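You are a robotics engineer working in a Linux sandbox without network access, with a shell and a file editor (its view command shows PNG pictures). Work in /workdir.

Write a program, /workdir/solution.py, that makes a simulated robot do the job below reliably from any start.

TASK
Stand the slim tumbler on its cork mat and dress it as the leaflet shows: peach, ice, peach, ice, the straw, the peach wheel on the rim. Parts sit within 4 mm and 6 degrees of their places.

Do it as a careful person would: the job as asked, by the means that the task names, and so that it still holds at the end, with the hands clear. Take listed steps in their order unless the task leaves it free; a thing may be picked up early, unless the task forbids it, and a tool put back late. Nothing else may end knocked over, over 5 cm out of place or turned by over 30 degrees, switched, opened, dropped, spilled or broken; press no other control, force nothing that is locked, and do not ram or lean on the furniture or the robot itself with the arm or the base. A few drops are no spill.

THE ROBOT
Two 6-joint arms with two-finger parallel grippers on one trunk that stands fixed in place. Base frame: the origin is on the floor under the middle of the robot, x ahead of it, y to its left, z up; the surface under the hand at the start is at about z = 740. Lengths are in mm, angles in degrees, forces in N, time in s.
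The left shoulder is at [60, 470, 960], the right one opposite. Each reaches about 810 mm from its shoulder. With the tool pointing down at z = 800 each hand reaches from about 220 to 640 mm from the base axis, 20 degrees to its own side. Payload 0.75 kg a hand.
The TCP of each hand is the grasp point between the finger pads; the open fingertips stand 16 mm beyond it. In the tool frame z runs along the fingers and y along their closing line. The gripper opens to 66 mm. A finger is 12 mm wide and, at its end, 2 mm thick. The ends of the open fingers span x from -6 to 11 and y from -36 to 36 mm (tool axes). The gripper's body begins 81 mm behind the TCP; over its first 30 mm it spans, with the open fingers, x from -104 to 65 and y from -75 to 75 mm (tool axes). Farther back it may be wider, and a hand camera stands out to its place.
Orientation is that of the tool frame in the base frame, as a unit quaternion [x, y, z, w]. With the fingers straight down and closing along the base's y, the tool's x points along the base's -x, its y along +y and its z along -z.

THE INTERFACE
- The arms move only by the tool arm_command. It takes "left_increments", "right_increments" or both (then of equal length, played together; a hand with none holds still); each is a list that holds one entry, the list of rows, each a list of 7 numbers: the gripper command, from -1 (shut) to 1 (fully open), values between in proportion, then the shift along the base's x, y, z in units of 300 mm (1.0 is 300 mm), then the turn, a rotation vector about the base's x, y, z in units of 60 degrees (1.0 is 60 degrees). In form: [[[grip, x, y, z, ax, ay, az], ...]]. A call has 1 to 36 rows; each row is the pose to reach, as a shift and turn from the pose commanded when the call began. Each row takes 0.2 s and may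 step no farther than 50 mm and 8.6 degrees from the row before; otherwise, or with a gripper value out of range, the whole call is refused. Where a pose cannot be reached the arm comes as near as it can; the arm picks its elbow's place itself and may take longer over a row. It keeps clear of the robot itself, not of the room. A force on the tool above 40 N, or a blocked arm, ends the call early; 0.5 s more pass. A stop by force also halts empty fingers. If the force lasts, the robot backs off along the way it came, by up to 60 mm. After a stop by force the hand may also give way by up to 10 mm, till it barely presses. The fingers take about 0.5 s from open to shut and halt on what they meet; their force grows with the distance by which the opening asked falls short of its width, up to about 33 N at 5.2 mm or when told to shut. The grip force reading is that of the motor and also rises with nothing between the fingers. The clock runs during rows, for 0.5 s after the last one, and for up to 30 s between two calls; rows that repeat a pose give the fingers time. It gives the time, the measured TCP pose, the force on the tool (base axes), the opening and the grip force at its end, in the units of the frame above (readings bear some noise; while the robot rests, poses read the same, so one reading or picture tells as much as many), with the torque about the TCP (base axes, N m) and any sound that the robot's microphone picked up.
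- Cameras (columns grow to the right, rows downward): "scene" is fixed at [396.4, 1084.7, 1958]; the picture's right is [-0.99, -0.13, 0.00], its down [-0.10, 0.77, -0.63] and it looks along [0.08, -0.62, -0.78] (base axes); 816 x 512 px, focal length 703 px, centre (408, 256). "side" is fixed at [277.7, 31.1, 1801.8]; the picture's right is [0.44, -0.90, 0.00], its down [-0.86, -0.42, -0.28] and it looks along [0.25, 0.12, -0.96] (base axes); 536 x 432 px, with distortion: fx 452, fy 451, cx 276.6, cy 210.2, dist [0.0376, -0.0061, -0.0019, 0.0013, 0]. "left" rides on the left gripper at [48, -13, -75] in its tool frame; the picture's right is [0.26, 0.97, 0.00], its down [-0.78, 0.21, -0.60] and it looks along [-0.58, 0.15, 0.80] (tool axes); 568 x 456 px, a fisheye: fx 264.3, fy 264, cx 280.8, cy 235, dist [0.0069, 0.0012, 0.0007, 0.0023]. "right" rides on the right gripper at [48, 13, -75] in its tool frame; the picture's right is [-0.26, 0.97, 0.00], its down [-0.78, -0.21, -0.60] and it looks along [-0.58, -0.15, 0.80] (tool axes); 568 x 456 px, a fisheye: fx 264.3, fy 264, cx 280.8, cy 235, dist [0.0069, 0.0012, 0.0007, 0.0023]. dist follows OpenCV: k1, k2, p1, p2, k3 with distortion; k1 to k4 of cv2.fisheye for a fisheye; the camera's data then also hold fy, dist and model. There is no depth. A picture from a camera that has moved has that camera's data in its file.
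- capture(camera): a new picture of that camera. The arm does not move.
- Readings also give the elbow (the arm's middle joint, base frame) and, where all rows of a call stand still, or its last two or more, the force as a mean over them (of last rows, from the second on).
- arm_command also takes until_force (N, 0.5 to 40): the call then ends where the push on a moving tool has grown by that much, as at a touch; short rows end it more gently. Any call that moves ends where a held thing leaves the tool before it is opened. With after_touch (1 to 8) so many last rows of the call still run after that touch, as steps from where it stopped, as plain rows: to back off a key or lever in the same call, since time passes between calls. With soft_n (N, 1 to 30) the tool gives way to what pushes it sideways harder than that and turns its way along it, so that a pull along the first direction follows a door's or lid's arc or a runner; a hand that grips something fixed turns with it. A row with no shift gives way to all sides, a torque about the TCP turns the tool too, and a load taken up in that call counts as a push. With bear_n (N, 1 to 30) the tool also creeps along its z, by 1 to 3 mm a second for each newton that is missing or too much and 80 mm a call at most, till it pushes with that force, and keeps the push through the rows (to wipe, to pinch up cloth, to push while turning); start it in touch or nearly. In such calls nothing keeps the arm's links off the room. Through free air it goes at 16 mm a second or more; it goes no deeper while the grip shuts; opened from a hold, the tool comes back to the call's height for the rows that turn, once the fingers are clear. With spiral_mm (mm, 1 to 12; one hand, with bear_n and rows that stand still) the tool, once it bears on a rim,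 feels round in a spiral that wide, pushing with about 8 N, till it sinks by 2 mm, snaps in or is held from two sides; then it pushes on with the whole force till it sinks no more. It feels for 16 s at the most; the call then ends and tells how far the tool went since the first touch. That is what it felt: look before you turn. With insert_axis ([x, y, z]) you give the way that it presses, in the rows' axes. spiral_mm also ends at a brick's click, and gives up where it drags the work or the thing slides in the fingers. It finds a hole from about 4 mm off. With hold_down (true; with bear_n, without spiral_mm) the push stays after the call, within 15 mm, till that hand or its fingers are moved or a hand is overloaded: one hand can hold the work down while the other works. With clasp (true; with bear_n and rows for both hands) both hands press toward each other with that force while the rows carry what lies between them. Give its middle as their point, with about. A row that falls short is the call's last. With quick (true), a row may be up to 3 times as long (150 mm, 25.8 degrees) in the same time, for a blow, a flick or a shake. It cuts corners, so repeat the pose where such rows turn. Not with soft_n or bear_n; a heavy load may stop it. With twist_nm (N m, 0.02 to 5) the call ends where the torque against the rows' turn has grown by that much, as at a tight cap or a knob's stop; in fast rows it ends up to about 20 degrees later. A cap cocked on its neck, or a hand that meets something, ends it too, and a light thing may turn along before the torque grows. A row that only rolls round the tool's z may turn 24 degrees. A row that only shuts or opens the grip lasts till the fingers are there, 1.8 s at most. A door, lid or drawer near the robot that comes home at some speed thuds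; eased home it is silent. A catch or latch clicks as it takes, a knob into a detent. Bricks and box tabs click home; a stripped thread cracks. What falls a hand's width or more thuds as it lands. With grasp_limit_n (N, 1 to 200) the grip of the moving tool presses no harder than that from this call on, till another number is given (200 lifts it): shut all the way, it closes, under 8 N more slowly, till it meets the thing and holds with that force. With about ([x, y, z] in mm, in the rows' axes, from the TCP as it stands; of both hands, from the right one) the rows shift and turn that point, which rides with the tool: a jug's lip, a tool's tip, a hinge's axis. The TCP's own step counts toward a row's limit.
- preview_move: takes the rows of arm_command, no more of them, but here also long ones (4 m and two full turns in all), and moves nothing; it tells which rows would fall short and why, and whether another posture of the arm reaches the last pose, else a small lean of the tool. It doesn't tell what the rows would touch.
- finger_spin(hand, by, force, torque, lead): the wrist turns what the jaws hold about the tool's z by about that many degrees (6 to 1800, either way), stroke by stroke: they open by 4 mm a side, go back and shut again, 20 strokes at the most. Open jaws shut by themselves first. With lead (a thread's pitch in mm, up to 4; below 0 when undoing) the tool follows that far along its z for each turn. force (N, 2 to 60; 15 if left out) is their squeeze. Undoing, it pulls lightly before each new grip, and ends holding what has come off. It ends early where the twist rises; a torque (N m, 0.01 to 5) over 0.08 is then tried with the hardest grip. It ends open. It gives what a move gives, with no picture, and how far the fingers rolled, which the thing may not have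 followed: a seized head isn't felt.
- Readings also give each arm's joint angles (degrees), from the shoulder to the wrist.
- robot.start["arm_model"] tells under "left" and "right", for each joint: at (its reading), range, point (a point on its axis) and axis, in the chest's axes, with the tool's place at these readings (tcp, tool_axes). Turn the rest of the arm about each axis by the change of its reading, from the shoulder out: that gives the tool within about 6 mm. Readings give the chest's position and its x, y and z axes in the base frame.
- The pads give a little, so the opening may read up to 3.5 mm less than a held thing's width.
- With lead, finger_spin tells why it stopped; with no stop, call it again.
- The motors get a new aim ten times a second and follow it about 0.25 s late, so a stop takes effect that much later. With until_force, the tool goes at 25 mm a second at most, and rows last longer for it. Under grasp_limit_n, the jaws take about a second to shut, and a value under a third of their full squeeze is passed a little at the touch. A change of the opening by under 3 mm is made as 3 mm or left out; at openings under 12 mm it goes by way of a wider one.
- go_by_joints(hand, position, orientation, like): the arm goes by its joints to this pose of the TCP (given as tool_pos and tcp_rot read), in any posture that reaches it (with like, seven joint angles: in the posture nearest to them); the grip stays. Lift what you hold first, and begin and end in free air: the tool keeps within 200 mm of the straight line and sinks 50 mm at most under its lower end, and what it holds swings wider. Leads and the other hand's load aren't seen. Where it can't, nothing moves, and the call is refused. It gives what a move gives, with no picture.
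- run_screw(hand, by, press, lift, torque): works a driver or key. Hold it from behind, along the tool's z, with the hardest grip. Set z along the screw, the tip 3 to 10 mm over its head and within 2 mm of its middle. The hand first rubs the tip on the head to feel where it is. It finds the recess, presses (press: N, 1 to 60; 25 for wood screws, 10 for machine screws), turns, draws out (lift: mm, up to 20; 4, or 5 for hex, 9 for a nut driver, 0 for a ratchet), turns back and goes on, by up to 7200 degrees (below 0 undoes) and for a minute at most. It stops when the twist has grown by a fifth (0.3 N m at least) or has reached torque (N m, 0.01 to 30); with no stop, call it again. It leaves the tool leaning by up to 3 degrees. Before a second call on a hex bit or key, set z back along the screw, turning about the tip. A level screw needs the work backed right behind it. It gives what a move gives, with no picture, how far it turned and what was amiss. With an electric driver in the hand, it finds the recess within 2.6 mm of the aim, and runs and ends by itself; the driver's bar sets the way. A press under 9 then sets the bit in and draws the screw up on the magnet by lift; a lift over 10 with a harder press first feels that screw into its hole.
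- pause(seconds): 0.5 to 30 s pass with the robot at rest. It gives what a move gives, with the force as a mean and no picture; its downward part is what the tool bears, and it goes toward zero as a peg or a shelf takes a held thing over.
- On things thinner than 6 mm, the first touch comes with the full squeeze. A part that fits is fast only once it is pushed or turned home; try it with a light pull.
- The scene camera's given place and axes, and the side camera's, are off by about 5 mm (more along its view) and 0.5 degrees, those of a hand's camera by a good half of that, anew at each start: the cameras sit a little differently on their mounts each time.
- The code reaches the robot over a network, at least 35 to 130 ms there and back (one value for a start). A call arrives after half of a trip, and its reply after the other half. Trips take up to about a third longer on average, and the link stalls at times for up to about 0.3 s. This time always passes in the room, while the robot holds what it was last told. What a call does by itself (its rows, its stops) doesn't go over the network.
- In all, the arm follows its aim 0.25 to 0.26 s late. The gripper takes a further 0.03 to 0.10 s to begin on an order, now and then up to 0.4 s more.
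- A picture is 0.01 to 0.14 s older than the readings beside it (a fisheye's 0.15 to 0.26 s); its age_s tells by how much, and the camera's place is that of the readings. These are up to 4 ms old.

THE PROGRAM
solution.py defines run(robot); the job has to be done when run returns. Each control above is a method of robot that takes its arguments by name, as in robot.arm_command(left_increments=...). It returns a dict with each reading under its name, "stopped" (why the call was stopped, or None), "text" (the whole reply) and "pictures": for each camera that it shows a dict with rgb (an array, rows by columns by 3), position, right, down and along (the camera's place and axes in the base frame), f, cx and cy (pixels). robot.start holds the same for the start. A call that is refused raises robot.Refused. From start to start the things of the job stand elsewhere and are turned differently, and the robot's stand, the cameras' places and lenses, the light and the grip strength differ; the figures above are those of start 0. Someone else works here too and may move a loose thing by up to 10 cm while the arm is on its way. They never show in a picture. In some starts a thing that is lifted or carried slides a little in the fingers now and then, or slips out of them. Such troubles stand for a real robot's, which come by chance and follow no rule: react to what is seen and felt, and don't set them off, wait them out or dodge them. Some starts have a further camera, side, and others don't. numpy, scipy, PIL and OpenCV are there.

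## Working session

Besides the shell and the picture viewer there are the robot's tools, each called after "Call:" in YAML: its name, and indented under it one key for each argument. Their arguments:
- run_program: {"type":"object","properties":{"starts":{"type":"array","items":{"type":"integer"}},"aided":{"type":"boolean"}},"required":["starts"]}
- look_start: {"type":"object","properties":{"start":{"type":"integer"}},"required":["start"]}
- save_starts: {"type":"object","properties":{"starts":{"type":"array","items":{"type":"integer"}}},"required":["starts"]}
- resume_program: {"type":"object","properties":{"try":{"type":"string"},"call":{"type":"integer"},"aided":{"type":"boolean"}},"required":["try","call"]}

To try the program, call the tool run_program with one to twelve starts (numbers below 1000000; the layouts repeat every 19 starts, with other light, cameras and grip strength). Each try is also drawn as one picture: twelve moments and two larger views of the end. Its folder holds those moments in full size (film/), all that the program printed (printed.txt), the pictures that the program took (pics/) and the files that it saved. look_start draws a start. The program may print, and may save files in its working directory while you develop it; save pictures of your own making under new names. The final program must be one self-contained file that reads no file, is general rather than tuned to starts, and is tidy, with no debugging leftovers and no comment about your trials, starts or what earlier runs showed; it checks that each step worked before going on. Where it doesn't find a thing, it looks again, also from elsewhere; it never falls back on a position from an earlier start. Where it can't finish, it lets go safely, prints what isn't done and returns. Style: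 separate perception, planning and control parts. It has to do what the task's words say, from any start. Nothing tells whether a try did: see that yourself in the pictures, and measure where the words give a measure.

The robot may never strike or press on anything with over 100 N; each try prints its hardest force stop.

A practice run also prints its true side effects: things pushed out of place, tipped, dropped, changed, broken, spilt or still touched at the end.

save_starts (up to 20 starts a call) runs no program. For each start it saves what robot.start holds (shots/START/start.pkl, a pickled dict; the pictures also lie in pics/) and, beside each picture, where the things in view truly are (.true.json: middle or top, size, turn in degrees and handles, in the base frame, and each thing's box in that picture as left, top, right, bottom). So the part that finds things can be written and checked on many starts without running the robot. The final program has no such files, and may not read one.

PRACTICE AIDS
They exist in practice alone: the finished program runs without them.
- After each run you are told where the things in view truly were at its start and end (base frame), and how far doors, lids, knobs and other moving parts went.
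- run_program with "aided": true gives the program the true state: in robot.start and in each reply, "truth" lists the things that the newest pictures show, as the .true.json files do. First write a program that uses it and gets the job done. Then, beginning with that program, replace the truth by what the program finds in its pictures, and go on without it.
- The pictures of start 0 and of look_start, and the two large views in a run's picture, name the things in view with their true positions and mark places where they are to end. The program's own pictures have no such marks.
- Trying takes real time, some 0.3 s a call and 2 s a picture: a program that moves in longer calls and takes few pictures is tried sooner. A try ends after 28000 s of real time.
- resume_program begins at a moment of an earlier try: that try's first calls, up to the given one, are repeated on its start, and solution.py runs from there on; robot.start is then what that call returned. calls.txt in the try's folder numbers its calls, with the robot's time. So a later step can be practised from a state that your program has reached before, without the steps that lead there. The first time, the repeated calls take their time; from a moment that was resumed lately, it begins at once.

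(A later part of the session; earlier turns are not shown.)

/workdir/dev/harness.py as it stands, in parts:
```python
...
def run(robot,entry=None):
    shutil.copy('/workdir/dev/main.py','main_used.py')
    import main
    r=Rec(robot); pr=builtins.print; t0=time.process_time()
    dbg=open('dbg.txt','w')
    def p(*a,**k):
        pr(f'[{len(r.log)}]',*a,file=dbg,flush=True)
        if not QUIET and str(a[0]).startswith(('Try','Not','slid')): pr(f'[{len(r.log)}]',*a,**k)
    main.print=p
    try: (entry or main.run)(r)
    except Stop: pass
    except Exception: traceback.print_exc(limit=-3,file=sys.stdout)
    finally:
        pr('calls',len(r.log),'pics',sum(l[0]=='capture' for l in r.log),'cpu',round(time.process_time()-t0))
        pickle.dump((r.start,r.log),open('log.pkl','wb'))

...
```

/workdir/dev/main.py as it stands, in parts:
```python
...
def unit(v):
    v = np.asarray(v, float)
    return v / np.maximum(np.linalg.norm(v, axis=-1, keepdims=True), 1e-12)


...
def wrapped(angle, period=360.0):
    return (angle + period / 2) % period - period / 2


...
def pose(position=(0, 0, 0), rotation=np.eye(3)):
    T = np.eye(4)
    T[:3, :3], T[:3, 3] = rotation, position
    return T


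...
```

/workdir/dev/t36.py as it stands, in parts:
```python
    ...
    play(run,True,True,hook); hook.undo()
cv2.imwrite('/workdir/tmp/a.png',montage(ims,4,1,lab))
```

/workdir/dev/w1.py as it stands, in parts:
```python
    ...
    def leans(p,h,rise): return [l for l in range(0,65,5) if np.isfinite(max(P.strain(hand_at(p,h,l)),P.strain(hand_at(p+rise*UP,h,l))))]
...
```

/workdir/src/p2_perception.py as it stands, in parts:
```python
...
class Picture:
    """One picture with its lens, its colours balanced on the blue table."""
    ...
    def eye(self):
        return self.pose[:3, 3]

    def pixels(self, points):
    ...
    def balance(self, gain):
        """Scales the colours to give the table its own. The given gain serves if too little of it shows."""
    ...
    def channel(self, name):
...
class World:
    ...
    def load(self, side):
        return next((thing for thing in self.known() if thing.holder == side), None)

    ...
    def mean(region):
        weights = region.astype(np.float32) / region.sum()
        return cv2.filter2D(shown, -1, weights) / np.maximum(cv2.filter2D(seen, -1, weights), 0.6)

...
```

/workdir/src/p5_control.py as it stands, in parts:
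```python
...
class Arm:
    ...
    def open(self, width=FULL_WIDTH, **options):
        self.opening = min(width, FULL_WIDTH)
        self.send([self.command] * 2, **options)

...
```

```bash
cd /workdir && wc -l src/*; sed -n 1,330p src/p6*.py
```

```text
  166 src/p1_geometry.py
  646 src/p2_perception.py
  128 src/p3_eyes.py
  197 src/p4_planning.py
  131 src/p5_control.py
  599 src/p6_job.py
 1867 total
# ======================================================================================
# The job: finding, taking and carrying
# ======================================================================================

@dataclass
class Grip:
    """How a thing is taken."""
    opening: float          # of the fingers on their way in
    width: float            # of the thing between them
    depth: float            # how far the thing stands out over the pads
    force: float = None     # to shut the fingers with; none for a pinch


class Worker:
    """The skills that the steps share."""
    HOMES = {PEACH: "board", WHEEL: "board", ICE: "pan", STRAW: "stand"}
    CLOSE_VIEWS = [(140, 25, 0), (110, 30, 30), (110, 30, -30)]     # height, lean, swing
    LOOKOUTS = {"left": [(540, 310), (450, 90), (560, 520), (620, 130), (400, 300), (400, 520)],
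                "right": [(520, -110), (420, -200), (420, 0)]}
    PARKING = {"left": (400, 480), "right": (400, -340)}

    def __init__(self, robot):
        self.robot = robot
        self.world = World(robot.start)
        self.eyes = Eyes(robot, self.world)
        self.arms = {side: Arm(robot, self.world, side) for side in SIDES}
        self.left, self.right = self.arms["left"], self.arms["right"]
        self.things, self.where, self.place = self.world.things, self.world.where, self.world.place
        self.fixed_cameras = [camera for camera in self.world.cameras if camera not in SIDES]
        self.done, self.doubts, self.attempt = set(), {}, 0

    def park(self, arm):
        point = np.array([*self.PARKING[arm.side], 1010.0])
        goal = hand_at(point, arm.plan.outward(point), 15)
        if length(twist_between(arm.tool, goal)) > 30:
            arm.travel(goal)

    def survey(self):
        """Takes stock with the fixed cameras and from over the middle of the table."""
        large = [self.things[name] for name in ("glass", "mat", "board", "pan", "stand")]
        for camera in self.fixed_cameras:
            self.eyes.look(camera, self.world.develop(camera, self.robot.start["pictures"][camera]))
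            for thing in large:
                if thing.pose is None:
                    self.eyes.spot(thing)
        self.park(self.right)
        self.view(self.left, np.array([*self.LOOKOUTS["left"][0], TABLE]), 290)

    def view(self, arm, point, height, lean=15.0, swing=0.0):
        """Looks at a place with a hand's camera, and drops from the world what is plainly not there."""
        arm.travel(arm.plan.view(point * [1, 1, 0] + TABLE * UP, height, lean, swing))
        for thing, seen in self.eyes.look(arm.side).items():
            if seen is False and thing.holder is None and thing.fit.visible > 0.8 and thing not in self.done:
                print("gone", thing.name, round(thing.fit.support, 2))  # dbg
                self.world.lose(thing)

    def find(self, thing):
        """Searches from one viewpoint after another till the thing's place is known."""
        if thing.pose is None and not any(self.search(thing)):
            raise Trouble(f"the {thing.name} is not to be found")

    def search(self, thing):
        arm = self.right if thing.kind in (STAND, STRAW) else self.left
        small, last = thing.kind in self.HOMES, None if thing.last_pose is None else thing.last_pose[:3, 3]
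        if small:
            home = self.things[self.HOMES[thing.kind]]
            for height, lean, swing in self.CLOSE_VIEWS:
                self.find(home)
                self.view(arm, self.place(home), height + 110 * (thing.kind is STRAW), lean, swing)
                if home.pose is not None:
                    self.spot_contents(home)
                yield thing.pose is not None
        elif last is not None:
            yield self.eyes.spot(thing, around(last, 130))
        if last is not None:
            self.view(arm, last, 200 if small else 290)
            yield self.eyes.spot(thing, around(last, 160))
        for point in self.LOOKOUTS[arm.side]:
            for camera in () if small else self.fixed_cameras:
                self.eyes.look(camera)
                yield self.eyes.spot(thing)
            self.view(arm, np.array([*point, TABLE]), 200 if small else 290)
            yield self.eyes.spot(thing)

    def spot_contents(self, home):
        for name in ("wheel", "peach 1", "peach 2", "ice 1", "ice 2", "straw"):
            thing, point = self.things[name], self.place(home)
            if self.HOMES[thing.kind] == home.name and thing.pose is None and thing not in self.done:
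                if thing.kind is STRAW:
                    self.eyes.spot_at(thing, pose(point + (STRAW.height - STAND.height) * UP), [3, 3, 0.3, 2, 2, 0])
                else:
                    self.eyes.spot(thing, around(point, 1.4 * home.kind.radius), self.world.ground(point))

    def miss(self, thing):
        if thing.holder is None:
            self.world.lose(thing)
        raise Trouble(f"the {thing.name} is not where it was")

    def verify(self, thing, seen):
        """Fails if a thing was missing in a picture, unless it has been found at this place since such a doubt."""
        if seen[thing] is False and length(self.place(thing) - self.doubts.get(thing, 0)) > 8:
            self.doubts[thing] = self.place(thing)
            self.miss(thing)

    def confirm(self, arm, thing):
        self.verify(thing, self.eyes.look(arm.side))

    def take(self, arm, thing, choose, grip):
        """Comes in to the hand's pose that choose gives, and shuts the fingers.

        The hand comes down from above, but to the straw along the fingers, which keeps it in sight.
        """
        def backed(distance):
            T = self.where(thing) @ grasp
            return shifted(T, distance * (-T[:3, 2] if thing.kind is STRAW else UP))

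        grasp = inverse(self.where(thing)) @ choose()
        arm.opening = FULL_WIDTH
        arm.travel(arm.plan.within_reach(backed(grip.depth + 70)))
        self.world.loosen(thing.span, [1.5, 1.5, 0, 0, 0, 0])
        self.confirm(arm, thing)
        if not grip.force:
            arm.prime()
        arm.opening = grip.opening
        grasp = inverse(self.where(thing)) @ choose()
        for distance in (grip.depth + 35, grip.depth + 12, 0):
            arm.slide(backed(distance), 14.0)
            if distance < grip.depth + 20:
                arm.settle(backed(distance))
            self.confirm(arm, thing)
        arm.settle(backed(0), across=1.0, down=1.5, angle=1.0)
        held = inverse(arm.tool) @ self.where(thing)
        if grip.force:
            arm.shut(grip.force)
        else:
            arm.pinch(grip.width)
        print("took", thing.name, "off", (held @ grasp)[:3, 3], "width", arm.width)  # dbg
        if not (-5 < arm.width - grip.width < 6 and arm.bears(0.4)):
            arm.open(grip.opening)
            arm.slide(backed(grip.depth + 12), 14.0)
            self.miss(thing)
        self.world.put(thing, centred(held, thing.kind), [0.8, 0.5, 0.8, 0.7, 1.0, 1.0], arm.side)
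        arm.held_width = arm.width
        if thing.kind is STRAW:
            self.eyes.stripes = None
            self.check_load(arm)

    def check_load(self, arm, target=None):
        """Measures how the load lies in the fingers now, and where the thing is that it goes to."""
        thing = self.world.load(arm.side)
        lever = thing.pose[:3, 3] - PAD
        self.world.loosen(thing.span, [0.05 if thing.kind is STRAW else 0.4, 0.1, 0.6, 0.2, 0.7, 0.2], lever)
        seen = self.eyes.look(arm.side)
        if (arm.width < 0.6 * arm.held_width
                or thing.kind in (WHEEL, STRAW) and not (self.eyes.shows_load(thing) and arm.bears(0.25))):
            self.world.lose(thing)
            raise Trouble(f"the {thing.name} has slipped out of the fingers")
        if seen[thing] is False and thing.kind is not ICE:
            self.world.loosen(thing.span, [5, 0.5, 8, 2, 8, 2], lever)
            seen[thing] = self.world.measure(self.eyes.picture, thing)
            print("slid?", thing.name, seen[thing])  # dbg
        self.verify(target, seen)

    def set_down(self, arm):
        """Lowers the load onto a free place of the table and lets go."""
        thing = self.world.load(arm.side)
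        height = TABLE + 1 - thing.kind.bulk[:, 2].min()
        points = np.array(list(itertools.product(range(400, 640, 40), range(-200, 640, 40), [height])))
        options = [(length(point - self.place(thing)) / 20, holding(thing.pose, pose(point), arm.plan.outward(point)))
                   for point in points]
        goal = arm.plan.choose(options, FULL_WIDTH)
        arm.travel(shifted(goal, 20 * UP), level=True)
        arm.reach(goal, 6.0)
        arm.open()
        self.world.lose(thing)
        arm.rise(60)

    def recover(self):
        """Finds out what the hands still hold."""
        for arm in self.arms.values():
            with suppress(Trouble):
                if self.world.load(arm.side) is not None:
                    self.check_load(arm)
            if self.world.load(arm.side) is None and arm.opening < 15:
                arm.open(arm.width + 10)

    def withdraw(self):
        """Empties the hands and takes them clear."""
        for arm in self.arms.values():
            with suppress(Trouble):
                if self.world.load(arm.side) is not None:
                    self.set_down(arm)
                arm.open()
                self.park(arm)


# ======================================================================================
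# The job: its steps
# ======================================================================================

class Job(Worker):
    TRIES = 8
    PIECES = ("peach 1", "ice 1", "peach 2", "ice 2")
    PIECE_GRIPS = {PEACH: Grip(40, PEACH_SIDE, 11, force=3), ICE: Grip(48, ICE_SIDE, 18, force=12)}
    GLASS_GRIP = Grip(FULL_WIDTH, 2 * GLASS_RADIUS, 28, force=25)
    STRAW_GRIP = Grip(40, 2 * STRAW_RADIUS, 12)
    WHEEL_GRIP = Grip(30, WHEEL_THICKNESS, 13)

    def __init__(self, robot):
        super().__init__(robot)
        self.glass, self.mat, self.straw, self.wheel = (self.things[n] for n in ("glass", "mat", "straw", "wheel"))
        self.filled, self.obstacles = 0.0, []

    def seat(self):
        return self.place(self.mat) + (GLASS_HEIGHT - MAT_RECESS) * UP

    def stand_glass(self):
        arm, glass, mat, seat = self.left, self.glass, self.mat, self.seat

        def choose():
            point, heading = self.place(glass) - 28 * UP, arm.plan.outward(seat())
            options = [(abs(lean - 20) / 3 + abs(swing) / 10 + arm.plan.strain(hand_at(seat(), heading, lean)),
                        hand_at(point, arm.plan.outward(point) + swing, lean))
                       for lean in range(10, 50, 5) for swing in (-30, -15, 0, 15, 30)]
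            return arm.plan.choose(options, FULL_WIDTH, [glass])

        def over_seat(height):
            heading = arm.plan.outward(seat())      # the held glass hangs with its foot a little toward the robot
            return holding(glass.pose, pose(seat() + height * UP + 1.5 * direction(heading)), heading)

        self.find(mat)
        if glass.holder is None:
            self.find(glass)
            self.take(arm, glass, choose, self.GLASS_GRIP)
            arm.rise(26, 10.0)
        self.check_load(arm)
        riders = [thing for thing in (self.straw, self.wheel) if self.left_at_glass(thing)]
        for thing in riders:
            self.world.loosen(thing.span, [4, 4, 1, 1, 1, 3])
        arm.travel(over_seat(22), level=True, step=14.0, gap=10.0, ignore=riders)
        for height in (14, 9, 9):
            self.check_load(arm, mat)
            self.world.measure_foot(self.eyes.picture)
            arm.reach(over_seat(height), 8.0)
        arm.reach(over_seat(3.5), 3.0)
        arm.slide(over_seat(-1.5), 3.0)
        foot = placed(self.where(glass), -GLASS_HEIGHT * UP)
        arm.open()
        self.world.put(glass, pose([*foot[:2], seat()[2]]), [2, 2, 1, 0.15, 0.15, 0])
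        self.world.loosen(mat.span, [1.5, 1.5, 0, 0, 0, 0])
        for height in (0, 60):
            arm.rise(height, 14.0)
            self.confirm(arm, glass)
            self.world.measure_foot(self.eyes.picture)
        print("glass offset", self.place(glass) - seat())  # dbg
        if self.glass_offset() > 1.8 + 0.3 * self.attempt:
            raise Trouble("the glass is not in the middle of its mat")

    def find_glass(self):
        """Finds the glass, and stands it back in the middle of its mat if it has moved."""
        self.find(self.glass)
        allowed = 4.5 if self.left_at_glass(self.straw) else 3.2 + 0.15 * self.attempt
        if not any(map(self.world.load, SIDES)) and self.glass_offset() > allowed:
            self.view(self.left, self.place(self.mat), 290)
            if self.glass_offset() > allowed:
                self.stand_glass()
        elif self.glass.holder is not None:
            self.stand_glass()

    def glass_offset(self):
        self.find(self.mat)
        return length((self.place(self.glass) - self.seat())[:2])

    def left_at_glass(self, thing):
        """Whether the thing was let go of, or last seen, at the glass."""
        T = thing.last_pose if thing.pose is None else thing.pose
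        return thing.holder is None and T is not None and length(T[:2, 3] - self.place(self.glass)[:2]) < 70

    def look_into_glass(self, aside=0.0):
        if self.world.load("left") is None:
            self.left.opening = FULL_WIDTH
        self.left.travel(self.left.plan.view_down(self.place(self.glass) + 120 * UP + aside))
        self.confirm(self.left, self.glass)

    def has_landed(self, piece):
        """Looks for the piece in the glass, and notes how it lies. Its fall may have shifted the glass."""
        self.world.loosen(self.glass.span, [1, 1, 0, 0, 0, 0])
        self.look_into_glass()
        T = self.eyes.spot_in_glass(piece, GLASS_DEPTH - self.filled - 15)
        if T is not None:
            self.filled += 30.5
            self.obstacles.append((placed(T, piece.kind.shape), 1.5 if piece.kind is ICE else 0.0))
            self.done.add(piece)
        return T is not None

    def add_piece(self, piece):
        arm, glass, grip = self.left, self.glass, self.PIECE_GRIPS[piece.kind]
        raised = grip.width / 2 - grip.depth    # the pads over the piece's middle

        def choose():
            T, over = self.where(piece), self.place(glass) + 50 * UP
            costs = {lean: abs(lean - 18) / 3 + min(arm.plan.strain(hand_at(over, arm.plan.outward(over), lean)), 30)
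                     for lean in range(0, 55, 6)}
            options = [(cost + abs(askew) / 2 + abs(bank),
                        hand_at(T[:3, 3] + raised * UP, bearing(T[:3, 0]) + quarter + askew, lean, bank))
                       for (lean, cost), quarter, askew, bank
                       in itertools.product(costs.items(), (0, 90, 180, 270), (0, -12, 12), (0, -9, 9))]
            return arm.plan.choose(options, grip.opening, [piece])

        def over_glass(height):
            return holding(piece.pose, pose(self.place(glass) + height * UP), arm.plan.outward(self.place(glass)))

        self.find_glass()
        if piece.pose is None and self.left_at_glass(piece) and self.has_landed(piece):
            return
        if piece.holder is None:
            self.find(piece)
            self.take(arm, piece, choose, grip)
            arm.rise(45)
        self.check_load(arm)
        arm.travel(over_glass(52))
        for height in (26, 26, 10, 2.5 - raised):
            self.check_load(arm, glass)
            arm.reach(over_glass(height))
        arm.open(grip.width + 9)
        self.world.lose(piece)
        arm.rise(35, 12.0)
        if not self.has_landed(piece):
            raise Trouble(f"the {piece.name} has not landed in the glass")
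```

```bash
cd /workdir && sed -n 75,140p src/p2*.py; cat runs/066_start38/pics/653_left.json; sed -n 330,599p src/p6*.py
```

```text
        self.rgb = cv2.GaussianBlur(np.asarray(data["rgb"], np.float32), (0, 0), 0.6)
        self.blind = np.zeros(self.rgb.shape[:2], np.uint8)
        if self.fisheye:
            self.blind[:] = 1
            centre = (round(data["cx"]), round(data["cy"]))
            cv2.circle(self.blind, centre, int(data["f"] * np.radians(self.FISHEYE_FIELD)), 0, -1)
        self.blind[:2], self.blind[-2:], self.blind[:, :2], self.blind[:, -2:] = 1, 1, 1, 1
        white = (np.min(data["rgb"], axis=2) > 250).astype(np.uint8)
        self.glare = cv2.dilate(cv2.erode(white, np.ones((5, 5))), np.ones((9, 9)))
        self.channels = {}

    @property
    def eye(self):
        return self.pose[:3, 3]

    def pixels(self, points):
        x, y, z = np.moveaxis((points - self.eye) @ self.pose[:3, :3], -1, 0)
        k = self.data.get("dist", [0.0] * 5)
        if self.fisheye:
            r = np.hypot(x, y) + 1e-9
            t = np.minimum(np.arctan2(r, z), 1.8)
            scale = t * np.polyval([k[3], k[2], k[1], k[0], 1], t * t) / r
            a, b = x * scale, y * scale
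        else:
            a, b = x / np.maximum(z, 1), y / np.maximum(z, 1)
            r2 = np.minimum(a * a + b * b, 2.0)
            scale = np.polyval([k[4], k[1], k[0], 1], r2)
            a, b = (a * scale + 2 * k[2] * a * b + k[3] * (r2 + 2 * a * a),
                    b * scale + 2 * k[3] * a * b + k[2] * (r2 + 2 * b * b))
        f = self.data["f"]
        return np.stack([f * a + self.data["cx"], self.data.get("fy", f) * b + self.data["cy"]], -1)

    def scale_at(self, point):
        """Pixels per mm at this point."""
        return self.data["f"] / length(point - self.eye)

    def balance(self, gain):
        """Scales the colours to give the table its own. The given gain serves if too little of it shows."""
        grid = np.stack(np.meshgrid(np.arange(380, 760, 8), np.arange(-220, 660, 8), [TABLE]), -1).reshape(-1, 3)
        uv = self.pixels(grid)
        colours = nearest(self.rgb, uv)[nearest(self.blind, uv) == 0]
        colours = colours[colours[:, 2] > max(60, 0.6 * np.median(colours[:, 2]))] if len(colours) else colours
        if len(colours) > 150:
            blueness = colours[:, 2] / (colours[:, 0] + 1)
            gain = self.TABLE_COLOUR / np.median(colours[blueness >= np.quantile(blueness, 0.35)], axis=0)
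        self.rgb = self.rgb * gain
        return gain

    def channel(self, name):
        if name not in self.channels:
            r, g, b = np.moveaxis(self.rgb, -1, 0)
            self.channels[name] = {
                "warm": lambda: r - b * self.TABLE_COLOUR[0] / self.TABLE_COLOUR[2],
                "cool": lambda: np.clip(55 - self.channel("warm"), 0, 55),
                "salmon": lambda: np.maximum(r - 1.55 * g + 0.59 * b, 0),
                "pink": lambda: np.maximum(r - 2 * g + b, 0),
                "yellow": lambda: np.maximum((r + g) / 2 - b, 0),
                "dark": lambda: np.maximum(160 - self.rgb.max(2), 0),
                "rough": lambda: self.roughness((r + g + b) / 3),
            }[name]()
        return self.channels[name]

    def roughness(self, grey):
        """Patches of texture that stand out from the grain. Clear ice shows in no other way."""
        slope = np.hypot(cv2.Sobel(grey, -1, 1, 0), cv2.Sobel(grey, -1, 0, 1)) / 8
        grain = np.quantile(slope[self.blind == 0], 0.3)
{"position": [603.0, 222.4, 1022.3], "right": [-0.9454, 0.2208, -0.2396], "down": [0.0526, 0.8291, 0.5567], "along": [0.3216, 0.5138, -0.7954], "f": 264.3, "cx": 280.8, "cy": 235.0, "fy": 264.0, "dist": [0.0069, 0.0012, 0.0007, 0.0023], "model": "fisheye", "age_s": 0.177}
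    def fetch_straw(self):
        arm, straw = self.right, self.straw

        def choose():
            T = self.where(straw)
            heading = arm.plan.outward(T[:3, 3]) - bearing(T[:3, 0])
            options = [(abs(swing - 30) / 10 + abs(lean - 70) / 5, T @ hand_at(0 * UP, heading + swing, lean))
                       for swing in range(-45, 61, 15) for lean in (60, 70)]
            return arm.plan.choose(options, 40, [straw], rise=110)

        self.park(self.left)
        self.find(straw)
        self.take(arm, straw, choose, self.STRAW_GRIP)
        for _ in range(3):
            arm.slide(shifted(arm.tool, 24 * self.where(straw)[:3, 2]), 8.0)
            self.check_load(arm)

    def hand_over(self):
        giver, taker, straw = self.right, self.left, self.straw
        meeting = pose((420, 0, 930), turn(25 * direction(190)))
        giver.travel(holding(straw.pose, meeting, 90))
        self.check_load(giver)
        self.world.loosen(straw.span, [6, 6, 6, 1, 1, 1])      # the two arms may disagree

        def choose():
            T = self.where(straw)
            facing = heading_of(inverse(T) @ giver.tool) + 180
            return T @ hand_at((STRAW_LENGTH / 2 - self.STRAW_GRIP.depth) * UP, facing, 29)

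        self.take(taker, straw, choose, self.STRAW_GRIP)
        giver.open(30)
        giver.slide(giver.tool @ pose((0, 0, -50)), 14.0)
        giver.opening = FULL_WIDTH
        self.park(giver)

    def straw_depth(self):
        """How deep the straw's tip is in the glass; zero if it is outside."""
        tip = placed(self.where(self.straw), [STRAW_TIP])
        return (self.place(self.glass)[2] - tip[0, 2]) * self.world.inside("glass", tip)[0]

    def sink_straw(self, side):
        """Slides the straw down along the wall till it stops."""
        arm, straw, glass = self.left, self.straw, self.glass
        out = direction(side)

        def upright(depth):
            centre = self.place(glass) + 18 * out + (STRAW_LENGTH / 2 - depth) * UP
            return holding(straw.pose, pose(centre), arm.plan.outward(centre))

        self.check_load(arm)
        arm.travel(upright(-25))
        for depth in (-8, -8, 8):
            self.check_load(arm, glass)
            arm.reach(upright(depth), 7.0)
        entry = shifted(upright(0), 2.5 * out - self.place(glass))
        room = placed(entry, PAD)[2] - 14
        start, slid = straw.pose, 0.0
        for depth in [*np.arange(9, min(GLASS_DEPTH + 4, room), 11.5), min(GLASS_DEPTH + 4, room)]:
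            goal = shifted(entry, self.place(glass) - depth * UP)
            goal = swung(goal, placed(goal, PAD), (1.8 + depth / 60) * np.cross(out, UP))
            arm.slide(goal, 6.0, rest=1)
            arm.settle(goal, across=1.5, down=5.0, angle=1.0, tries=2)
            self.check_load(arm)
            before, slid = slid, placed(inverse(start), PAD)[2] - placed(inverse(straw.pose), PAD)[2]
            print("  straw", depth, round(self.straw_depth(), 1), "slid", round(slid, 1), round(straw.fit.support, 2))  # dbg
            if slid - before > 3 or slid > 7:
                break
        if self.straw_depth() < GLASS_DEPTH - 20:
            self.obstacles.append((ring(4, 0) + GLASS_BORE * out, 0.0))
            arm.rise(depth + 20, 10.0)
            raise Trouble("a piece is in the straw's way")

    def stand_straw(self, side):
        """Stands the held straw upright at the wall on this side, and lets go.

        It can swivel between the pads. So they close along the wall, and lean its tip against it.
        """
        arm, straw, glass = self.left, self.straw, self.glass
        out = direction(side)

        def upright(heading, play, height):
            tip = self.place(glass) + (GLASS_BORE - STRAW_RADIUS - play) * out + (height - GLASS_DEPTH) * UP
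            goal = holding(centred(straw.pose, STRAW), pose(tip - STRAW_TIP), heading)
            pads, swivel = placed(goal, PAD), goal[:3, 1]
            goal = swung(goal, pads, 1.5 * np.sign(np.cross(out, UP) @ swivel) * swivel)
            return shifted(goal, max(self.place(glass)[2] + 10 - pads[2], 0) * UP)

        options = [(max(abs(wrapped(heading - side, 180)) - 25, 0) / 5 + abs(swing) / 30,
                    upright(heading, 2, 3), heading)
                   for swing in range(-60, 61, 10) for heading in [heading_of(arm.tool) + swing]]
        lifted, heading = arm.plan.choose(options, 14, [glass], rise=35)
        print("stand", round(side), round(wrapped(heading - side, 180)), round(wrapped(heading - heading_of(arm.tool))))  # dbg
        arm.slide(lifted, 6.0)
        self.check_load(arm, glass)
        goal = upright(heading, 0.7, -2)
        arm.slide(goal, 3.0)
        arm.settle(goal, across=0.5, down=2.0, angle=0.5)
        self.check_load(arm)
        self.release_straw()

    def release_straw(self):
        arm, straw = self.left, self.straw
        arm.open(14)
        self.world.lose(straw)
        arm.rise(35, 8.0)
        arm.open()

    def straw_in_glass(self):
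        """Looks for the straw in the glass from over the far side. A second look from aside shows all its lean."""
        straw = self.straw
        self.world.lose(straw)
        far = bearing(self.place(self.glass) - straw.last_pose[:3, 3])
        self.look_into_glass(20 * direction(far))
        if self.eyes.spot_straw_in_glass(straw):
            self.look_into_glass(20 * direction(far + 100))
            print("lean", round(angle_between(straw.pose[:3, 2], UP), 1), round(straw.fit.support, 2))  # dbg
        return straw.pose is not None

    def straw_lean(self):
        if not self.straw_in_glass():
            raise Trouble("the straw does not show in the glass")
        return angle_between(self.straw.pose[:3, 2], UP)

    def right_straw(self):
        """Stands the straw up again till it stays so. The tip is moved in turns toward where it fell."""
        arm, straw = self.left, self.straw

        def choose():
            T = self.where(straw)
            heading, top = arm.plan.outward(T[:3, 3]) - bearing(T[:3, 0]), STRAW_LENGTH / 2 - self.STRAW_GRIP.depth
            options = [(abs(swing) / 10, T @ hand_at(top * UP, heading + swing, 29)) for swing in (0, -20, 20)]
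            return arm.plan.choose(options, 40, [straw], rise=30)

        for allowed, height in zip((2.2, 2.2, 2.2, 2.5, 3.5, 4.5, 4.5, 4.5), itertools.cycle((30, 60, 0, 90))):
            if self.straw_lean() < allowed:
                arm.wait(20)
                if self.straw_lean() < allowed:
                    return
            side = bearing(placed(straw.pose, STRAW_TIP + height * UP) - self.place(self.glass))
            with suppress(Trouble):
                self.take(arm, straw, choose, self.STRAW_GRIP)
                self.stand_straw(side)
            if arm.opening < 15:
                self.release_straw()

    def add_straw(self):
        straw = self.straw
        self.find_glass()
        if not (self.left_at_glass(straw) and self.straw_in_glass()):
            if straw.holder is None:
                self.fetch_straw()
            if straw.holder == "right":
                self.hand_over()
            side = straw_gap(self.obstacles, self.left.plan.outward(self.place(self.glass)))
            if self.straw_depth() < GLASS_DEPTH - 20:
                self.sink_straw(side)
            self.stand_straw(side)
        self.right_straw()
        self.done.add(straw)

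    def wheel_is_seated(self):
        T = self.where(self.wheel)
        offset = T[:3, 3] - self.place(self.glass)
        error = length([length(offset[:2]) - RIM_RADIUS, offset[2] - WHEEL_RADIUS + WHEEL_SLIT])
        askew = angle_between(np.cross(offset, UP), T[:3, 1])
        if error < 20: print("wheel seat", round(length(offset[:2]), 1), round(offset[2], 1), round(wrapped(bearing(T[:3, 0]) - bearing(offset), 180), 1), round(min(askew, 180 - askew), 1))  # dbg
        return error < 3.5 and min(askew, 180 - askew) < 5.5

    def add_wheel(self):
        arm, wheel, glass = self.left, self.wheel, self.glass

        def on_rim(side, height):
            return self.place(glass) + RIM_RADIUS * direction(side) + (WHEEL_RADIUS - WHEEL_SLIT + height) * UP

        def places(held):
            opposite = bearing(self.place(glass) - self.place(self.straw))
            return [(abs(side - opposite) / 6, holding(held, pose(on_rim(side, 0)), side + flip), side, side + flip)
                    for side, flip in itertools.product(opposite + np.arange(-90, 91, 15), (0, 180))]

        def choose():
            T, options = self.where(wheel), []
            for lean in range(0, 50, 5):
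                grasp = hand_at(12 * UP, 0, lean)
                cost = abs(lean - 22) / 3 + min(cost + arm.plan.strain(shifted(at, 45 * UP))
                                                for cost, at, *_ in places(inverse(grasp)) if cost < 6)
                options += [(min(cost, 50), T @ hand_at(12 * UP, flip, lean)) for flip in (0, 180)]
            return arm.plan.choose(options, 30, [wheel], rise=40)

        def over_rim(height):
            return holding(wheel.pose, pose(on_rim(side, height)), heading)

        self.find_glass()
        if self.straw.pose is None:
            self.straw_lean()
        if wheel.pose is None and self.left_at_glass(wheel):
            self.look_into_glass()
            self.eyes.spot_at(wheel, wheel.last_pose, [4, 4, 4, 3, 3, 6])
        if wheel.holder is None:
            self.find(wheel)
            if self.wheel_is_seated():
                return
            self.take(arm, wheel, choose, self.WHEEL_GRIP)
            arm.rise(40, 8.0)
        self.check_load(arm)
        _, side, heading = arm.plan.choose(places(wheel.pose), 22, [glass], rise=45)
        arm.travel(over_rim(45))
        for height in (28, 25, 24):
            self.check_load(arm, glass)
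            arm.reach(over_rim(height), 5.0)
        for height in (15, 8, 3):
            arm.reach(over_rim(height), 3.0)
            self.world.loosen_along(wheel, 3 * UP)
            self.check_load(arm)
            print("  wheel", height, round(self.place(wheel)[2] - on_rim(side, 0)[2], 1), wheel.pose[:3, 3], round(wheel.fit.visible, 2), round(wheel.fit.support, 2))  # dbg
            if self.place(wheel)[2] > on_rim(side, min(height + 6, WHEEL_SLIT - 2))[2]:
                arm.rise(25, 8.0)
                raise Trouble("the wheel's slit has not taken the rim")
        arm.reach(over_rim(0), 3.0)
        seated = self.where(wheel)
        arm.open(arm.width + 10)
        self.world.put(wheel, seated, [1.5, 1.5, 1.5, 0.7, 0.7, 2])
        arm.rise(35, 8.0)
        arm.open()
        self.confirm(arm, wheel)
        self.look_into_glass()
        self.confirm(arm, wheel)
        if not self.wheel_is_seated():
            raise Trouble("the wheel does not sit right on the rim")

    def inspect(self):
        """Puts right what has come out of place since its step was done, and tells what stays so."""
        self.find_glass()
        if self.straw_lean() > 5:
            self.right_straw()
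            if self.straw_lean() > 6:
                print("Not done: the straw does not stand upright.")
        self.add_wheel()
        print("glass offset", self.place(self.glass) - self.seat())  # dbg
        if self.glass_offset() > 4:
            print("Not done: the glass is not in the middle of its mat.")

    def complete(self, step):
        self.doubts.clear()
        for self.attempt in range(self.TRIES):
            try:
                step()
                return True
            except Trouble as trouble:
                print(f"Trying again, as {trouble}.")
                self.recover()
        return False

    def steps(self):
        pieces = [(name, partial(self.add_piece, self.things[name])) for name in self.PIECES]
        return [("the survey", self.survey), ("the glass on its mat", self.stand_glass), *pieces,
                ("the straw", self.add_straw), ("the wheel", self.add_wheel), ("the last look", self.inspect)]

    def run(self):
        steps = self.steps()
        for index, (title, step) in enumerate(steps):
            if not self.complete(step):
                print("Not done:", ", ".join(title for title, _ in steps[index:]))
                break
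        self.withdraw()
        self.eyes.look("scene")  # dbg


def run(robot):
    Job(robot).run()
```

```bash
cd /workdir && cat > dev/endm.py <<'EOF'
"""endm.py: straw lean and wheel yaw of unaided tries, from their last top views and the true end positions"""
import sys,glob,json,cv2,numpy as np
from scipy.optimize import minimize
from scipy.ndimage import map_coordinates
sys.path.insert(0,'/workdir/dev'); import final_066 as S
END=json.load(open('/workdir/dev/ends.json'))
tiles=[]
for run in sys.argv[1:]:
  for d in sorted(glob.glob(f'/workdir/runs/{run}_start*')):
    s=d.split('start')[-1]
    if s not in END: continue
    mat,G,W,wy,St=[np.array(x,float) for x in END[s]]
    rim=np.array([*G,905.]); leans=[]
    for f in sorted(glob.glob(d+'/pics/*_left.png'))[-3:]:
        data=json.load(open(f[:-4]+'.json')); data['rgb']=cv2.imread(f)[:,:,::-1]
        P=S.Picture('left',data); P.balance(np.ones(3)); sal=cv2.GaussianBlur(np.minimum(P.channel('salmon'),40),(0,0),1.2)
        get=lambda im,p:map_coordinates(im,P.pixels(p).reshape(-1,2).T[::-1],order=1)
        ring=S.ring(27.8,0,90)
        score=lambda t:-(get(sal,rim+t+ring).mean()-.5*get(sal,rim+t+ring*1.17).mean()-.25*get(sal,rim+t+ring*.72).mean())
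        t=min((np.array([x,y,z],float) for x in range(-24,25,2) for y in range(-24,25,2) for z in(-10,0,10)),key=score)
        t=minimize(score,t,method='Nelder-Mead',options=dict(initial_simplex=t+np.vstack([np.zeros(3),np.eye(3)]))).x
        red=cv2.GaussianBlur(P.rgb[...,0],(0,0),.5); top0=np.array([*St,949.])+t
        hole=lambda o:get(red,top0+o+S.ring(1.2,0,12)).mean()-np.quantile(get(red,top0+o+S.ring(2.7,0,16)),.25)
        o=min((np.array([x,y,0.]) for x in np.arange(-16,16,.5) for y in np.arange(-16,16,.5)),key=hole)
        leans.append(o[:2])
        im=np.ascontiguousarray(data['rgb'][:,:,::-1])
        for pts,c in((rim+t+ring,(0,255,0)),(top0+o+S.ring(3,0,12),(255,0,0))):
            for u in P.pixels(pts): cv2.circle(im,tuple(int(v) for v in u),0,c,-1)
    c=P.pixels((rim+t)[None])[0].astype(int); im=cv2.copyMakeBorder(im,150,150,150,150,0)[c[1]+20:c[1]+280,c[0]+20:c[0]+280].copy()
    cv2.putText(im,s,(4,18),0,.6,(255,255,255),2); tiles.append(im)
    o=np.median(leans,0); w=W-G; st=St-G
    print(s,'glass %.1f'%np.hypot(*(G-mat)),'straw r %.1f lean %.1f'%(np.hypot(*st),np.degrees(np.hypot(*o)/95)),[round(np.degrees(np.hypot(*l)/95),1) for l in leans],
      'wheel r %.1f yaw %.1f'%(np.hypot(*w),S.wrapped(wy-np.degrees(np.arctan2(w[1],w[0])),180)),'opposite %.0f'%S.wrapped(np.degrees(np.arctan2(w[1],w[0])-np.arctan2(st[1],st[0]))-180))
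while len(tiles)%4: tiles.append(tiles[0]*0)
cv2.imwrite('/workdir/tmp/a.png',np.vstack([np.hstack(tiles[i:i+4]) for i in range(0,len(tiles),4)]))
EOF
cat > dev/ends.json <<'EOF'
{"38":[[588,239],[590,238],[565,229],21,[609,251]],
"39":[[581,267],[581,267],[574,293],-75,[586,244]],
"40":[[547,239],[547,239],[573,231],-19,[528,246]],
"41":[[563,213],[563,213],[585,197],-36,[547,224]],
"42":[[574,240],[571,239],[548,223],33,[586,256]],
"43":[[565,268],[564,268],[544,249],42,[575,284]],
"44":[[566,216],[567,215],[553,239],-61,[577,197]],
"45":[[543,217],[544,217],[566,233],36,[527,205]],
"46":[[598,261],[598,261],[623,248],-27,[579,271]],
"47":[[556,233],[557,234],[534,219],34,[566,252]],
"48":[[574,219],[573,219],[547,229],-23,[594,210]],
"49":[[547,252],[549,250],[532,272],-52,[563,233]]}
EOF
python dev/endm.py 066 067
```

```text
38 glass 2.2 straw r 23.0 lean 2.7 [np.float64(2.7), np.float64(2.7), np.float64(2.4)] wheel r 26.6 yaw 1.2 opposite -15
39 glass 0.0 straw r 23.5 lean 2.4 [np.float64(2.7), np.float64(13.6), np.float64(2.5)] wheel r 26.9 yaw -0.1 opposite 3
40 glass 0.0 straw r 20.2 lean 1.2 [np.float64(1.2), np.float64(1.2), np.float64(1.3)] wheel r 27.2 yaw -1.9 opposite 3
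41 glass 0.0 straw r 19.4 lean 3.1 [np.float64(3.1), np.float64(2.7), np.float64(3.1)] wheel r 27.2 yaw 0.0 opposite -2
42 glass 3.2 straw r 22.7 lean 1.0 [np.float64(1.2), np.float64(0.7), np.float64(1.1)] wheel r 28.0 yaw -1.8 opposite -14
43 glass 1.0 straw r 19.4 lean 1.5 [np.float64(1.5), np.float64(1.8), np.float64(1.5)] wheel r 27.6 yaw -1.5 opposite -12
44 glass 1.4 straw r 20.6 lean 1.0 [np.float64(1.2), np.float64(9.0), np.float64(1.0)] wheel r 27.8 yaw -1.3 opposite 1
45 glass 1.0 straw r 20.8 lean 4.0 [np.float64(2.4), np.float64(4.9), np.float64(9.2)] wheel r 27.2 yaw -0.0 opposite 1
46 glass 0.0 straw r 21.5 lean 1.2 [np.float64(1.1), np.float64(1.2), np.float64(1.8)] wheel r 28.2 yaw 0.5 opposite 0
47 glass 1.4 straw r 20.1 lean 1.0 [np.float64(1.0), np.float64(1.0), np.float64(1.0)] wheel r 27.5 yaw 0.9 opposite -30
48 glass 1.0 straw r 22.8 lean 0.3 [np.float64(0.3), np.float64(0.6), np.float64(0.4)] wheel r 27.9 yaw -2.0 opposite 2
49 glass 2.8 straw r 22.0 lean 2.4 [np.float64(2.2), np.float64(6.9), np.float64(2.4)] wheel r 27.8 yaw 0.3 opposite -2
```

View /workdir/tmp/a.png

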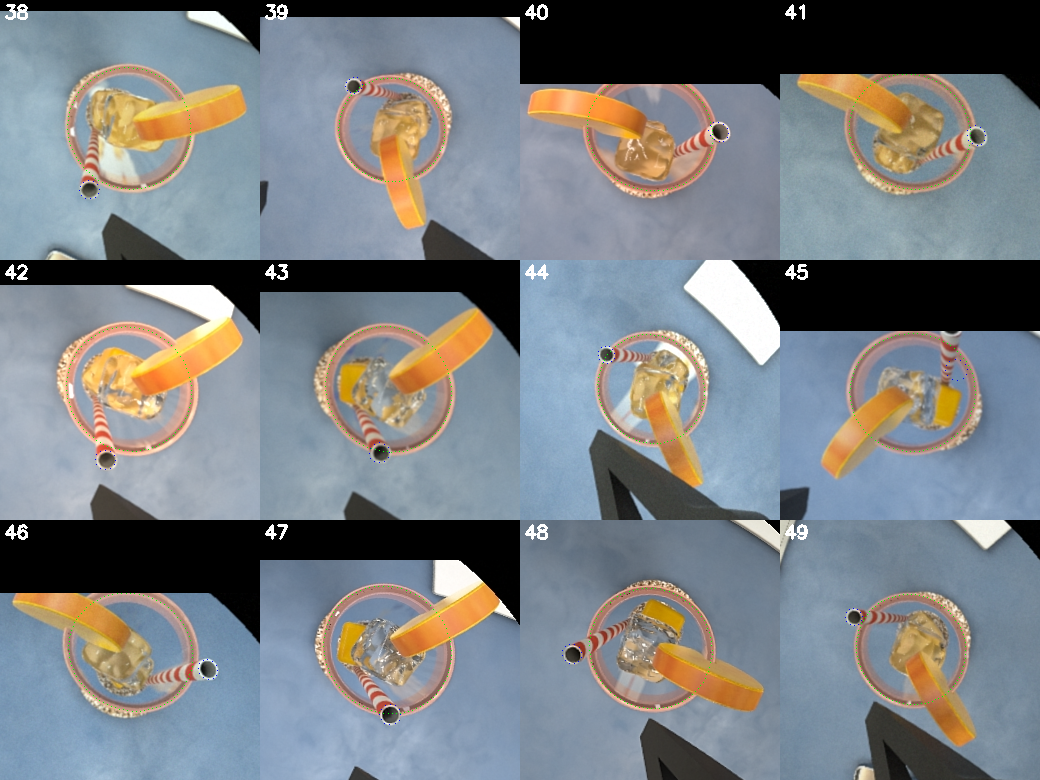

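```bash
cd /workdir && cat src/p4*.py; cat dev/stub.py
```

```text
# ======================================================================================
# Planning
# ======================================================================================

FULL_WIDTH = 66.0


def hand_at(point, heading, lean, bank=0.0):
    """The pose with the pads at the point and the fingers leaning along the heading. Unbanked, they close level."""
    ahead, c, s = direction(heading), np.cos(np.radians(lean)), np.sin(np.radians(lean))
    x, z = -c * ahead - s * UP, s * ahead - c * UP
    R = turn(bank * ahead) @ np.array([x, np.cross(z, x), z]).T
    return pose(point - R @ PAD, R)


def holding(held, T, heading=None):
    """The hand's pose that brings its load to pose T. A round load is turned to give the hand this heading."""
    if heading is not None:
        T = T @ pose(rotation=turn((heading - heading_of(inverse(held))) * UP))
    return T @ inverse(held)


def centred(held, kind):
    """A thing's pose in the tool frame once the pads have closed on it."""
    if kind is STRAW:
        held = pose(PAD, turn_onto(held[:3, 2], held[:3, 2] * [1, 0, 1])) @ shifted(held, -PAD)
    if kind.period:
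        face = max(np.vstack([held[:3, :3].T, -held[:3, :3].T]), key=lambda normal: normal[1])
        held = pose(held[:3, 3], turn_onto(face, [0, 1, 0]) @ held[:3, :3])
    return shifted(held, [0, -held[1, 3], 0])


def heading_of(T):
    return bearing(T[:3, 1]) - 90


def straw_gap(obstacles, outward):
    """The side of the glass on which the straw has most room. Obstacles are (points, how far they give way)."""
    sides = np.arange(0, 360, 4.0)
    hulls = [(cv2.convexHull(points[:, :2].astype(np.float32)), give) for points, give in obstacles]
    rooms = np.array([[give - STRAW_RADIUS - cv2.pointPolygonTest(hull, spot[:2], True) for hull, give in hulls]
                      for spot in ring(GLASS_BORE - STRAW_RADIUS, 0, len(sides))])
    risks = sum(np.roll(np.exp(-rooms / 1.5).sum(1), k) for k in range(-2, 3))
    askew = abs(wrapped(sides - outward, 180))      # the hand works best in line with the arm
    risks = risks * np.where(askew > 70, 1.5, 1.0) + 0.25 * (askew > 45)
    print("gap", sides[np.argmin(risks)], rooms[np.argmin(risks)])  # dbg
    return float(sides[np.argmin(risks)])


@lru_cache(maxsize=64)
def hand_boxes(width):
    """Boxes round the gripper in the tool frame, as pairs of corners."""
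    boxes = [((-108, -25, -150), (-30, 25, -80)), ((-42, -75, -140), (42, 75, -80)),
             ((35, -28, -110), (66, 28, -62)), ((-38, -38, -240), (38, 38, -140))]
    cuts = np.array([[z, *xs, ys[1]] for z, xs, ys in FINGER_CUTS[::-1]])
    levels = (16.4, 12, 8, 3, -3, -9, -15, -22, -30, -40, -52, -82)
    for z1, z0 in zip(levels, levels[1:]):
        x0, x1, thick = (np.interp(z0, cuts[:, 0], column) for column in cuts.T[1:])
        boxes += [((x0, width / 2, z0), (x1, width / 2 + thick, z1)),
                  ((x0, -width / 2 - thick, z0), (x1, -width / 2, z1))]
    return np.array(boxes, float)


def box_points(boxes, spacing):
    return np.vstack([np.stack(np.meshgrid(*(np.linspace(a, b, 2 + int((b - a) / spacing)) for a, b in zip(*box))),
                               -1).reshape(-1, 3) for box in boxes])


def distance_to_boxes(points, boxes):
    outside = np.maximum(boxes[:, 0] - points[:, None], points[:, None] - boxes[:, 1])
    return float(np.sqrt((np.maximum(outside, 0) ** 2).sum(-1).min()))


class Planner:
    """Picks poses and routes for one arm."""
    LONGEST_REACH = 594.0   # from shoulder to wrist

    def __init__(self, world, side):
        self.world, self.side = world, side
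        self.model = world.arms[side]
        self.kinematics = self.model.kinematics

    def outward(self, point):
        return bearing(point - self.kinematics.shoulder)

    def wrist(self, T):
        """The wrist's place as seen from the shoulder."""
        return placed(T, [0, 0, -200]) - self.kinematics.shoulder

    def within_reach(self, T):
        """The pose, drawn in toward the shoulder as far as is needed."""
        wrist = self.wrist(T)
        excess = length(wrist[:2]) - np.sqrt((self.LONGEST_REACH - 3) ** 2 - wrist[2] ** 2)
        return shifted(T, -max(excess, 0) * direction(bearing(wrist)))

    def view(self, point, height, lean=15.0, swing=0.0):
        """A pose from which the hand's camera sees a point well."""
        heading = self.outward(point) + swing
        ahead = (height + 70) * np.tan(np.radians(lean + 8)) - 65
        return self.within_reach(hand_at(point + height * UP - ahead * direction(heading), heading, lean))

    def view_down(self, point):
        """A pose with the hand's camera at or over the point, from where it sees what is right below."""
        mount = self.world.cameras[self.side].pose[:3, 3]
        spin = pose(rotation=turn(-90 * UP))
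        options = [(lean / 5 + higher / 3, pose(point + higher * UP - T[:3, :3] @ mount, T[:3, :3]))
                   for lean, higher in itertools.product(range(15, 45, 5), (0, 15, 30))
                   for T in [hand_at(point, self.outward(point), lean) @ spin]]
        return self.choose(options, FULL_WIDTH, rise=0.0)

    def present(self):
        return self.kinematics.solve(self.world.tool(self.side), self.model.true_joints())

    def posture(self, T):
        """The joints for a pose, with the elbow up and the wrist bent the usual way."""
        joints = self.kinematics.solve(T, [-bearing(self.wrist(T)), 30, 70, 0, 60, 0])
        if joints[4] < 0:
            joints[3:] = joints[3] + 180, -joints[4], joints[5] + 180
        return wrapped(joints)

    def strain(self, T):
        """How awkward a pose is for the arm; infinite if it is out of reach."""
        reach = length(self.wrist(T))
        if reach > self.LONGEST_REACH:
            return np.inf
        joints, limits = self.posture(T), self.kinematics.limits
        miss = length(twist_between(self.kinematics.forward(joints)[0], T))
        if miss > 0.5 or joints[4] < 12 or (joints < limits[:, 0] + 8).any() or (joints > limits[:, 1] - 8).any():
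            return np.inf
        return max(reach - 555, 0) / 4 + max(30 - joints[4], 0) / 2 + max(abs(joints[5]) - 60, 0) / 30

    def clearance(self, T, width, ignore=()):
        """The least gap that the hand and its load leave to the things and the table."""
        boxes, to_tool = hand_boxes(width), inverse(T)
        gaps = [placed(T, box_points(boxes, 1e3))[:, 2].min() - TABLE]
        loads = [placed(T @ thing.pose, thing.kind.bulk) for thing in self.world.known() if thing.holder == self.side]
        for thing in self.world.known():
            if thing not in ignore and thing.holder != self.side:
                at, bulk = self.world.where(thing), thing.kind.bulk
                gaps.append(distance_to_boxes(placed(to_tool @ at, bulk), boxes))
                bounds = np.array([[bulk.min(0), bulk.max(0)]])
                gaps += [distance_to_boxes(placed(inverse(at), load), bounds) for load in loads]
        for other in self.world.arms.values():
            at = self.world.tool(other.side)
            if other is not self.model and length(at[:3, 3] - T[:3, 3]) < 350:
                gaps.append(distance_to_boxes(placed(to_tool @ at, box_points(hand_boxes(other.width), 25)), boxes))
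        return min(gaps)

    def choose(self, options, width, ignore=(), rise=60.0):
        """The best of (cost, pose, ...) options that the hand can come down to from above."""
        best, best_cost = None, np.inf
        for option in sorted(options, key=lambda option: option[0]):
            cost, T = option[:2]
            if cost >= best_cost:
                break
            cost += max(self.strain(T), self.strain(shifted(T, rise * UP)))
            if cost < best_cost:
                gap = min(self.clearance(shifted(T, dz * UP), width, ignore) for dz in (0, rise / 2, rise))
                cost += np.inf if gap < 2 else 2 * max(12 - gap, 0)
                if cost < best_cost:
                    best, best_cost = option, cost
        if best is None:
            raise Trouble("no pose is in reach and clear")
        return best[1:] if len(best) > 2 else best[1]

    def line(self, joints, goal, step=26.0):
        """Joint steps that take the tool straight to the goal."""
        start = self.kinematics.forward(joints)[0]
        way = twist_between(start, goal)
        count = int(np.ceil(max(length(way[:3]) / step, length(way[3:]) / min(5.5, step / 2), 1)))
        path = []
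        for k in range(1, count + 1):
            joints = self.kinematics.solve(nudged(start, way * k / count), joints)
            path.append(joints)
        return path

    def sweep(self, joints, goal, step=26.0):
        """Even joint steps to the goal."""
        way = self.posture(goal) - joints
        speeds = np.array([self.kinematics.forward(joints + f * way)[1] @ way for f in np.linspace(0, 1, 7)])
        count = int(np.ceil(max(np.linalg.norm(speeds[:, :3], axis=1).max() / step,
                                np.linalg.norm(speeds[:, 3:], axis=1).max() / 5.5, abs(way).max() / 9, 1)))
        return [joints + way * k / count for k in range(1, count + 1)]

    def route(self, goal, width, level=False, step=26.0, gap=14.0, ignore=()):
        """Up, across and down to the goal, as low as is clear. With level, a load stays upright."""
        joints, here = self.present(), self.world.tool(self.side)
        ends = min(self.clearance(here, width, ignore), self.clearance(goal, width, ignore))
        for height in max(here[2, 3], goal[2, 3]) + np.arange(0, 260, 15):
            first, second = (self.within_reach(shifted(T, (height - T[2, 3]) * UP)) for T in (here, goal))
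            up = self.line(joints, first, step) if height > here[2, 3] + 1 else []
            across = (self.line if level else self.sweep)(up[-1] if up else joints, second, step)
            wanted = gap if height > max(here[2, 3], goal[2, 3]) else min(gap, max(ends - 1, 8))
            if all(self.clearance(self.kinematics.forward(q)[0], width, ignore) >= wanted for q in across):
                return up + across + (self.line(across[-1], goal, step) if height > goal[2, 3] + 1 else [])
        raise Trouble("no clear route")

import sys; sys.path.insert(0,'/workdir/dev')
import harness
def run(robot): harness.run(robot,harness.with_states)
```

```bash
cd /workdir && cat > dev/leaf.py <<'EOF'
import sys,json,cv2,numpy as np
sys.path.insert(0,'/workdir/dev'); import final_066 as S
def rect(f,uv,normal=None,half=45,n=700):
    data=json.load(open(f[:-4]+'.json')); data['rgb']=cv2.imread(f)[:,:,::-1]
    P=S.Picture('left',data)
    a=(np.array(uv)-[data['cx'],data['cy']])/data['f']; t=np.hypot(*a)
    ray=P.pose[:3,:3]@np.array([*(a/t*np.sin(t)),np.cos(t)])
    return P,ray
if __name__=='__main__':
    f='/workdir/runs/004_start1/pics/054_left.png'
    P,ray=rect(f,(153,107)); print(P.eye,ray)
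    z=ray; x=S.unit(np.cross(z,S.UP)); y=np.cross(z,x)
    g=np.linspace(-.22,.22,880); pts=P.eye+100*(z+g[None,:,None]*x+g[:,None,None]*y)
    uv=P.pixels(pts).astype(np.float32)
    im=cv2.remap(cv2.imread(f),uv[...,0],uv[...,1],cv2.INTER_LANCZOS4)
    cv2.imwrite('/workdir/tmp/a.png',im)
EOF
python dev/leaf.py
```

```text
[568.5 257.6 971.9] [ 0.57281358 -0.662108   -0.4832159 ]
```

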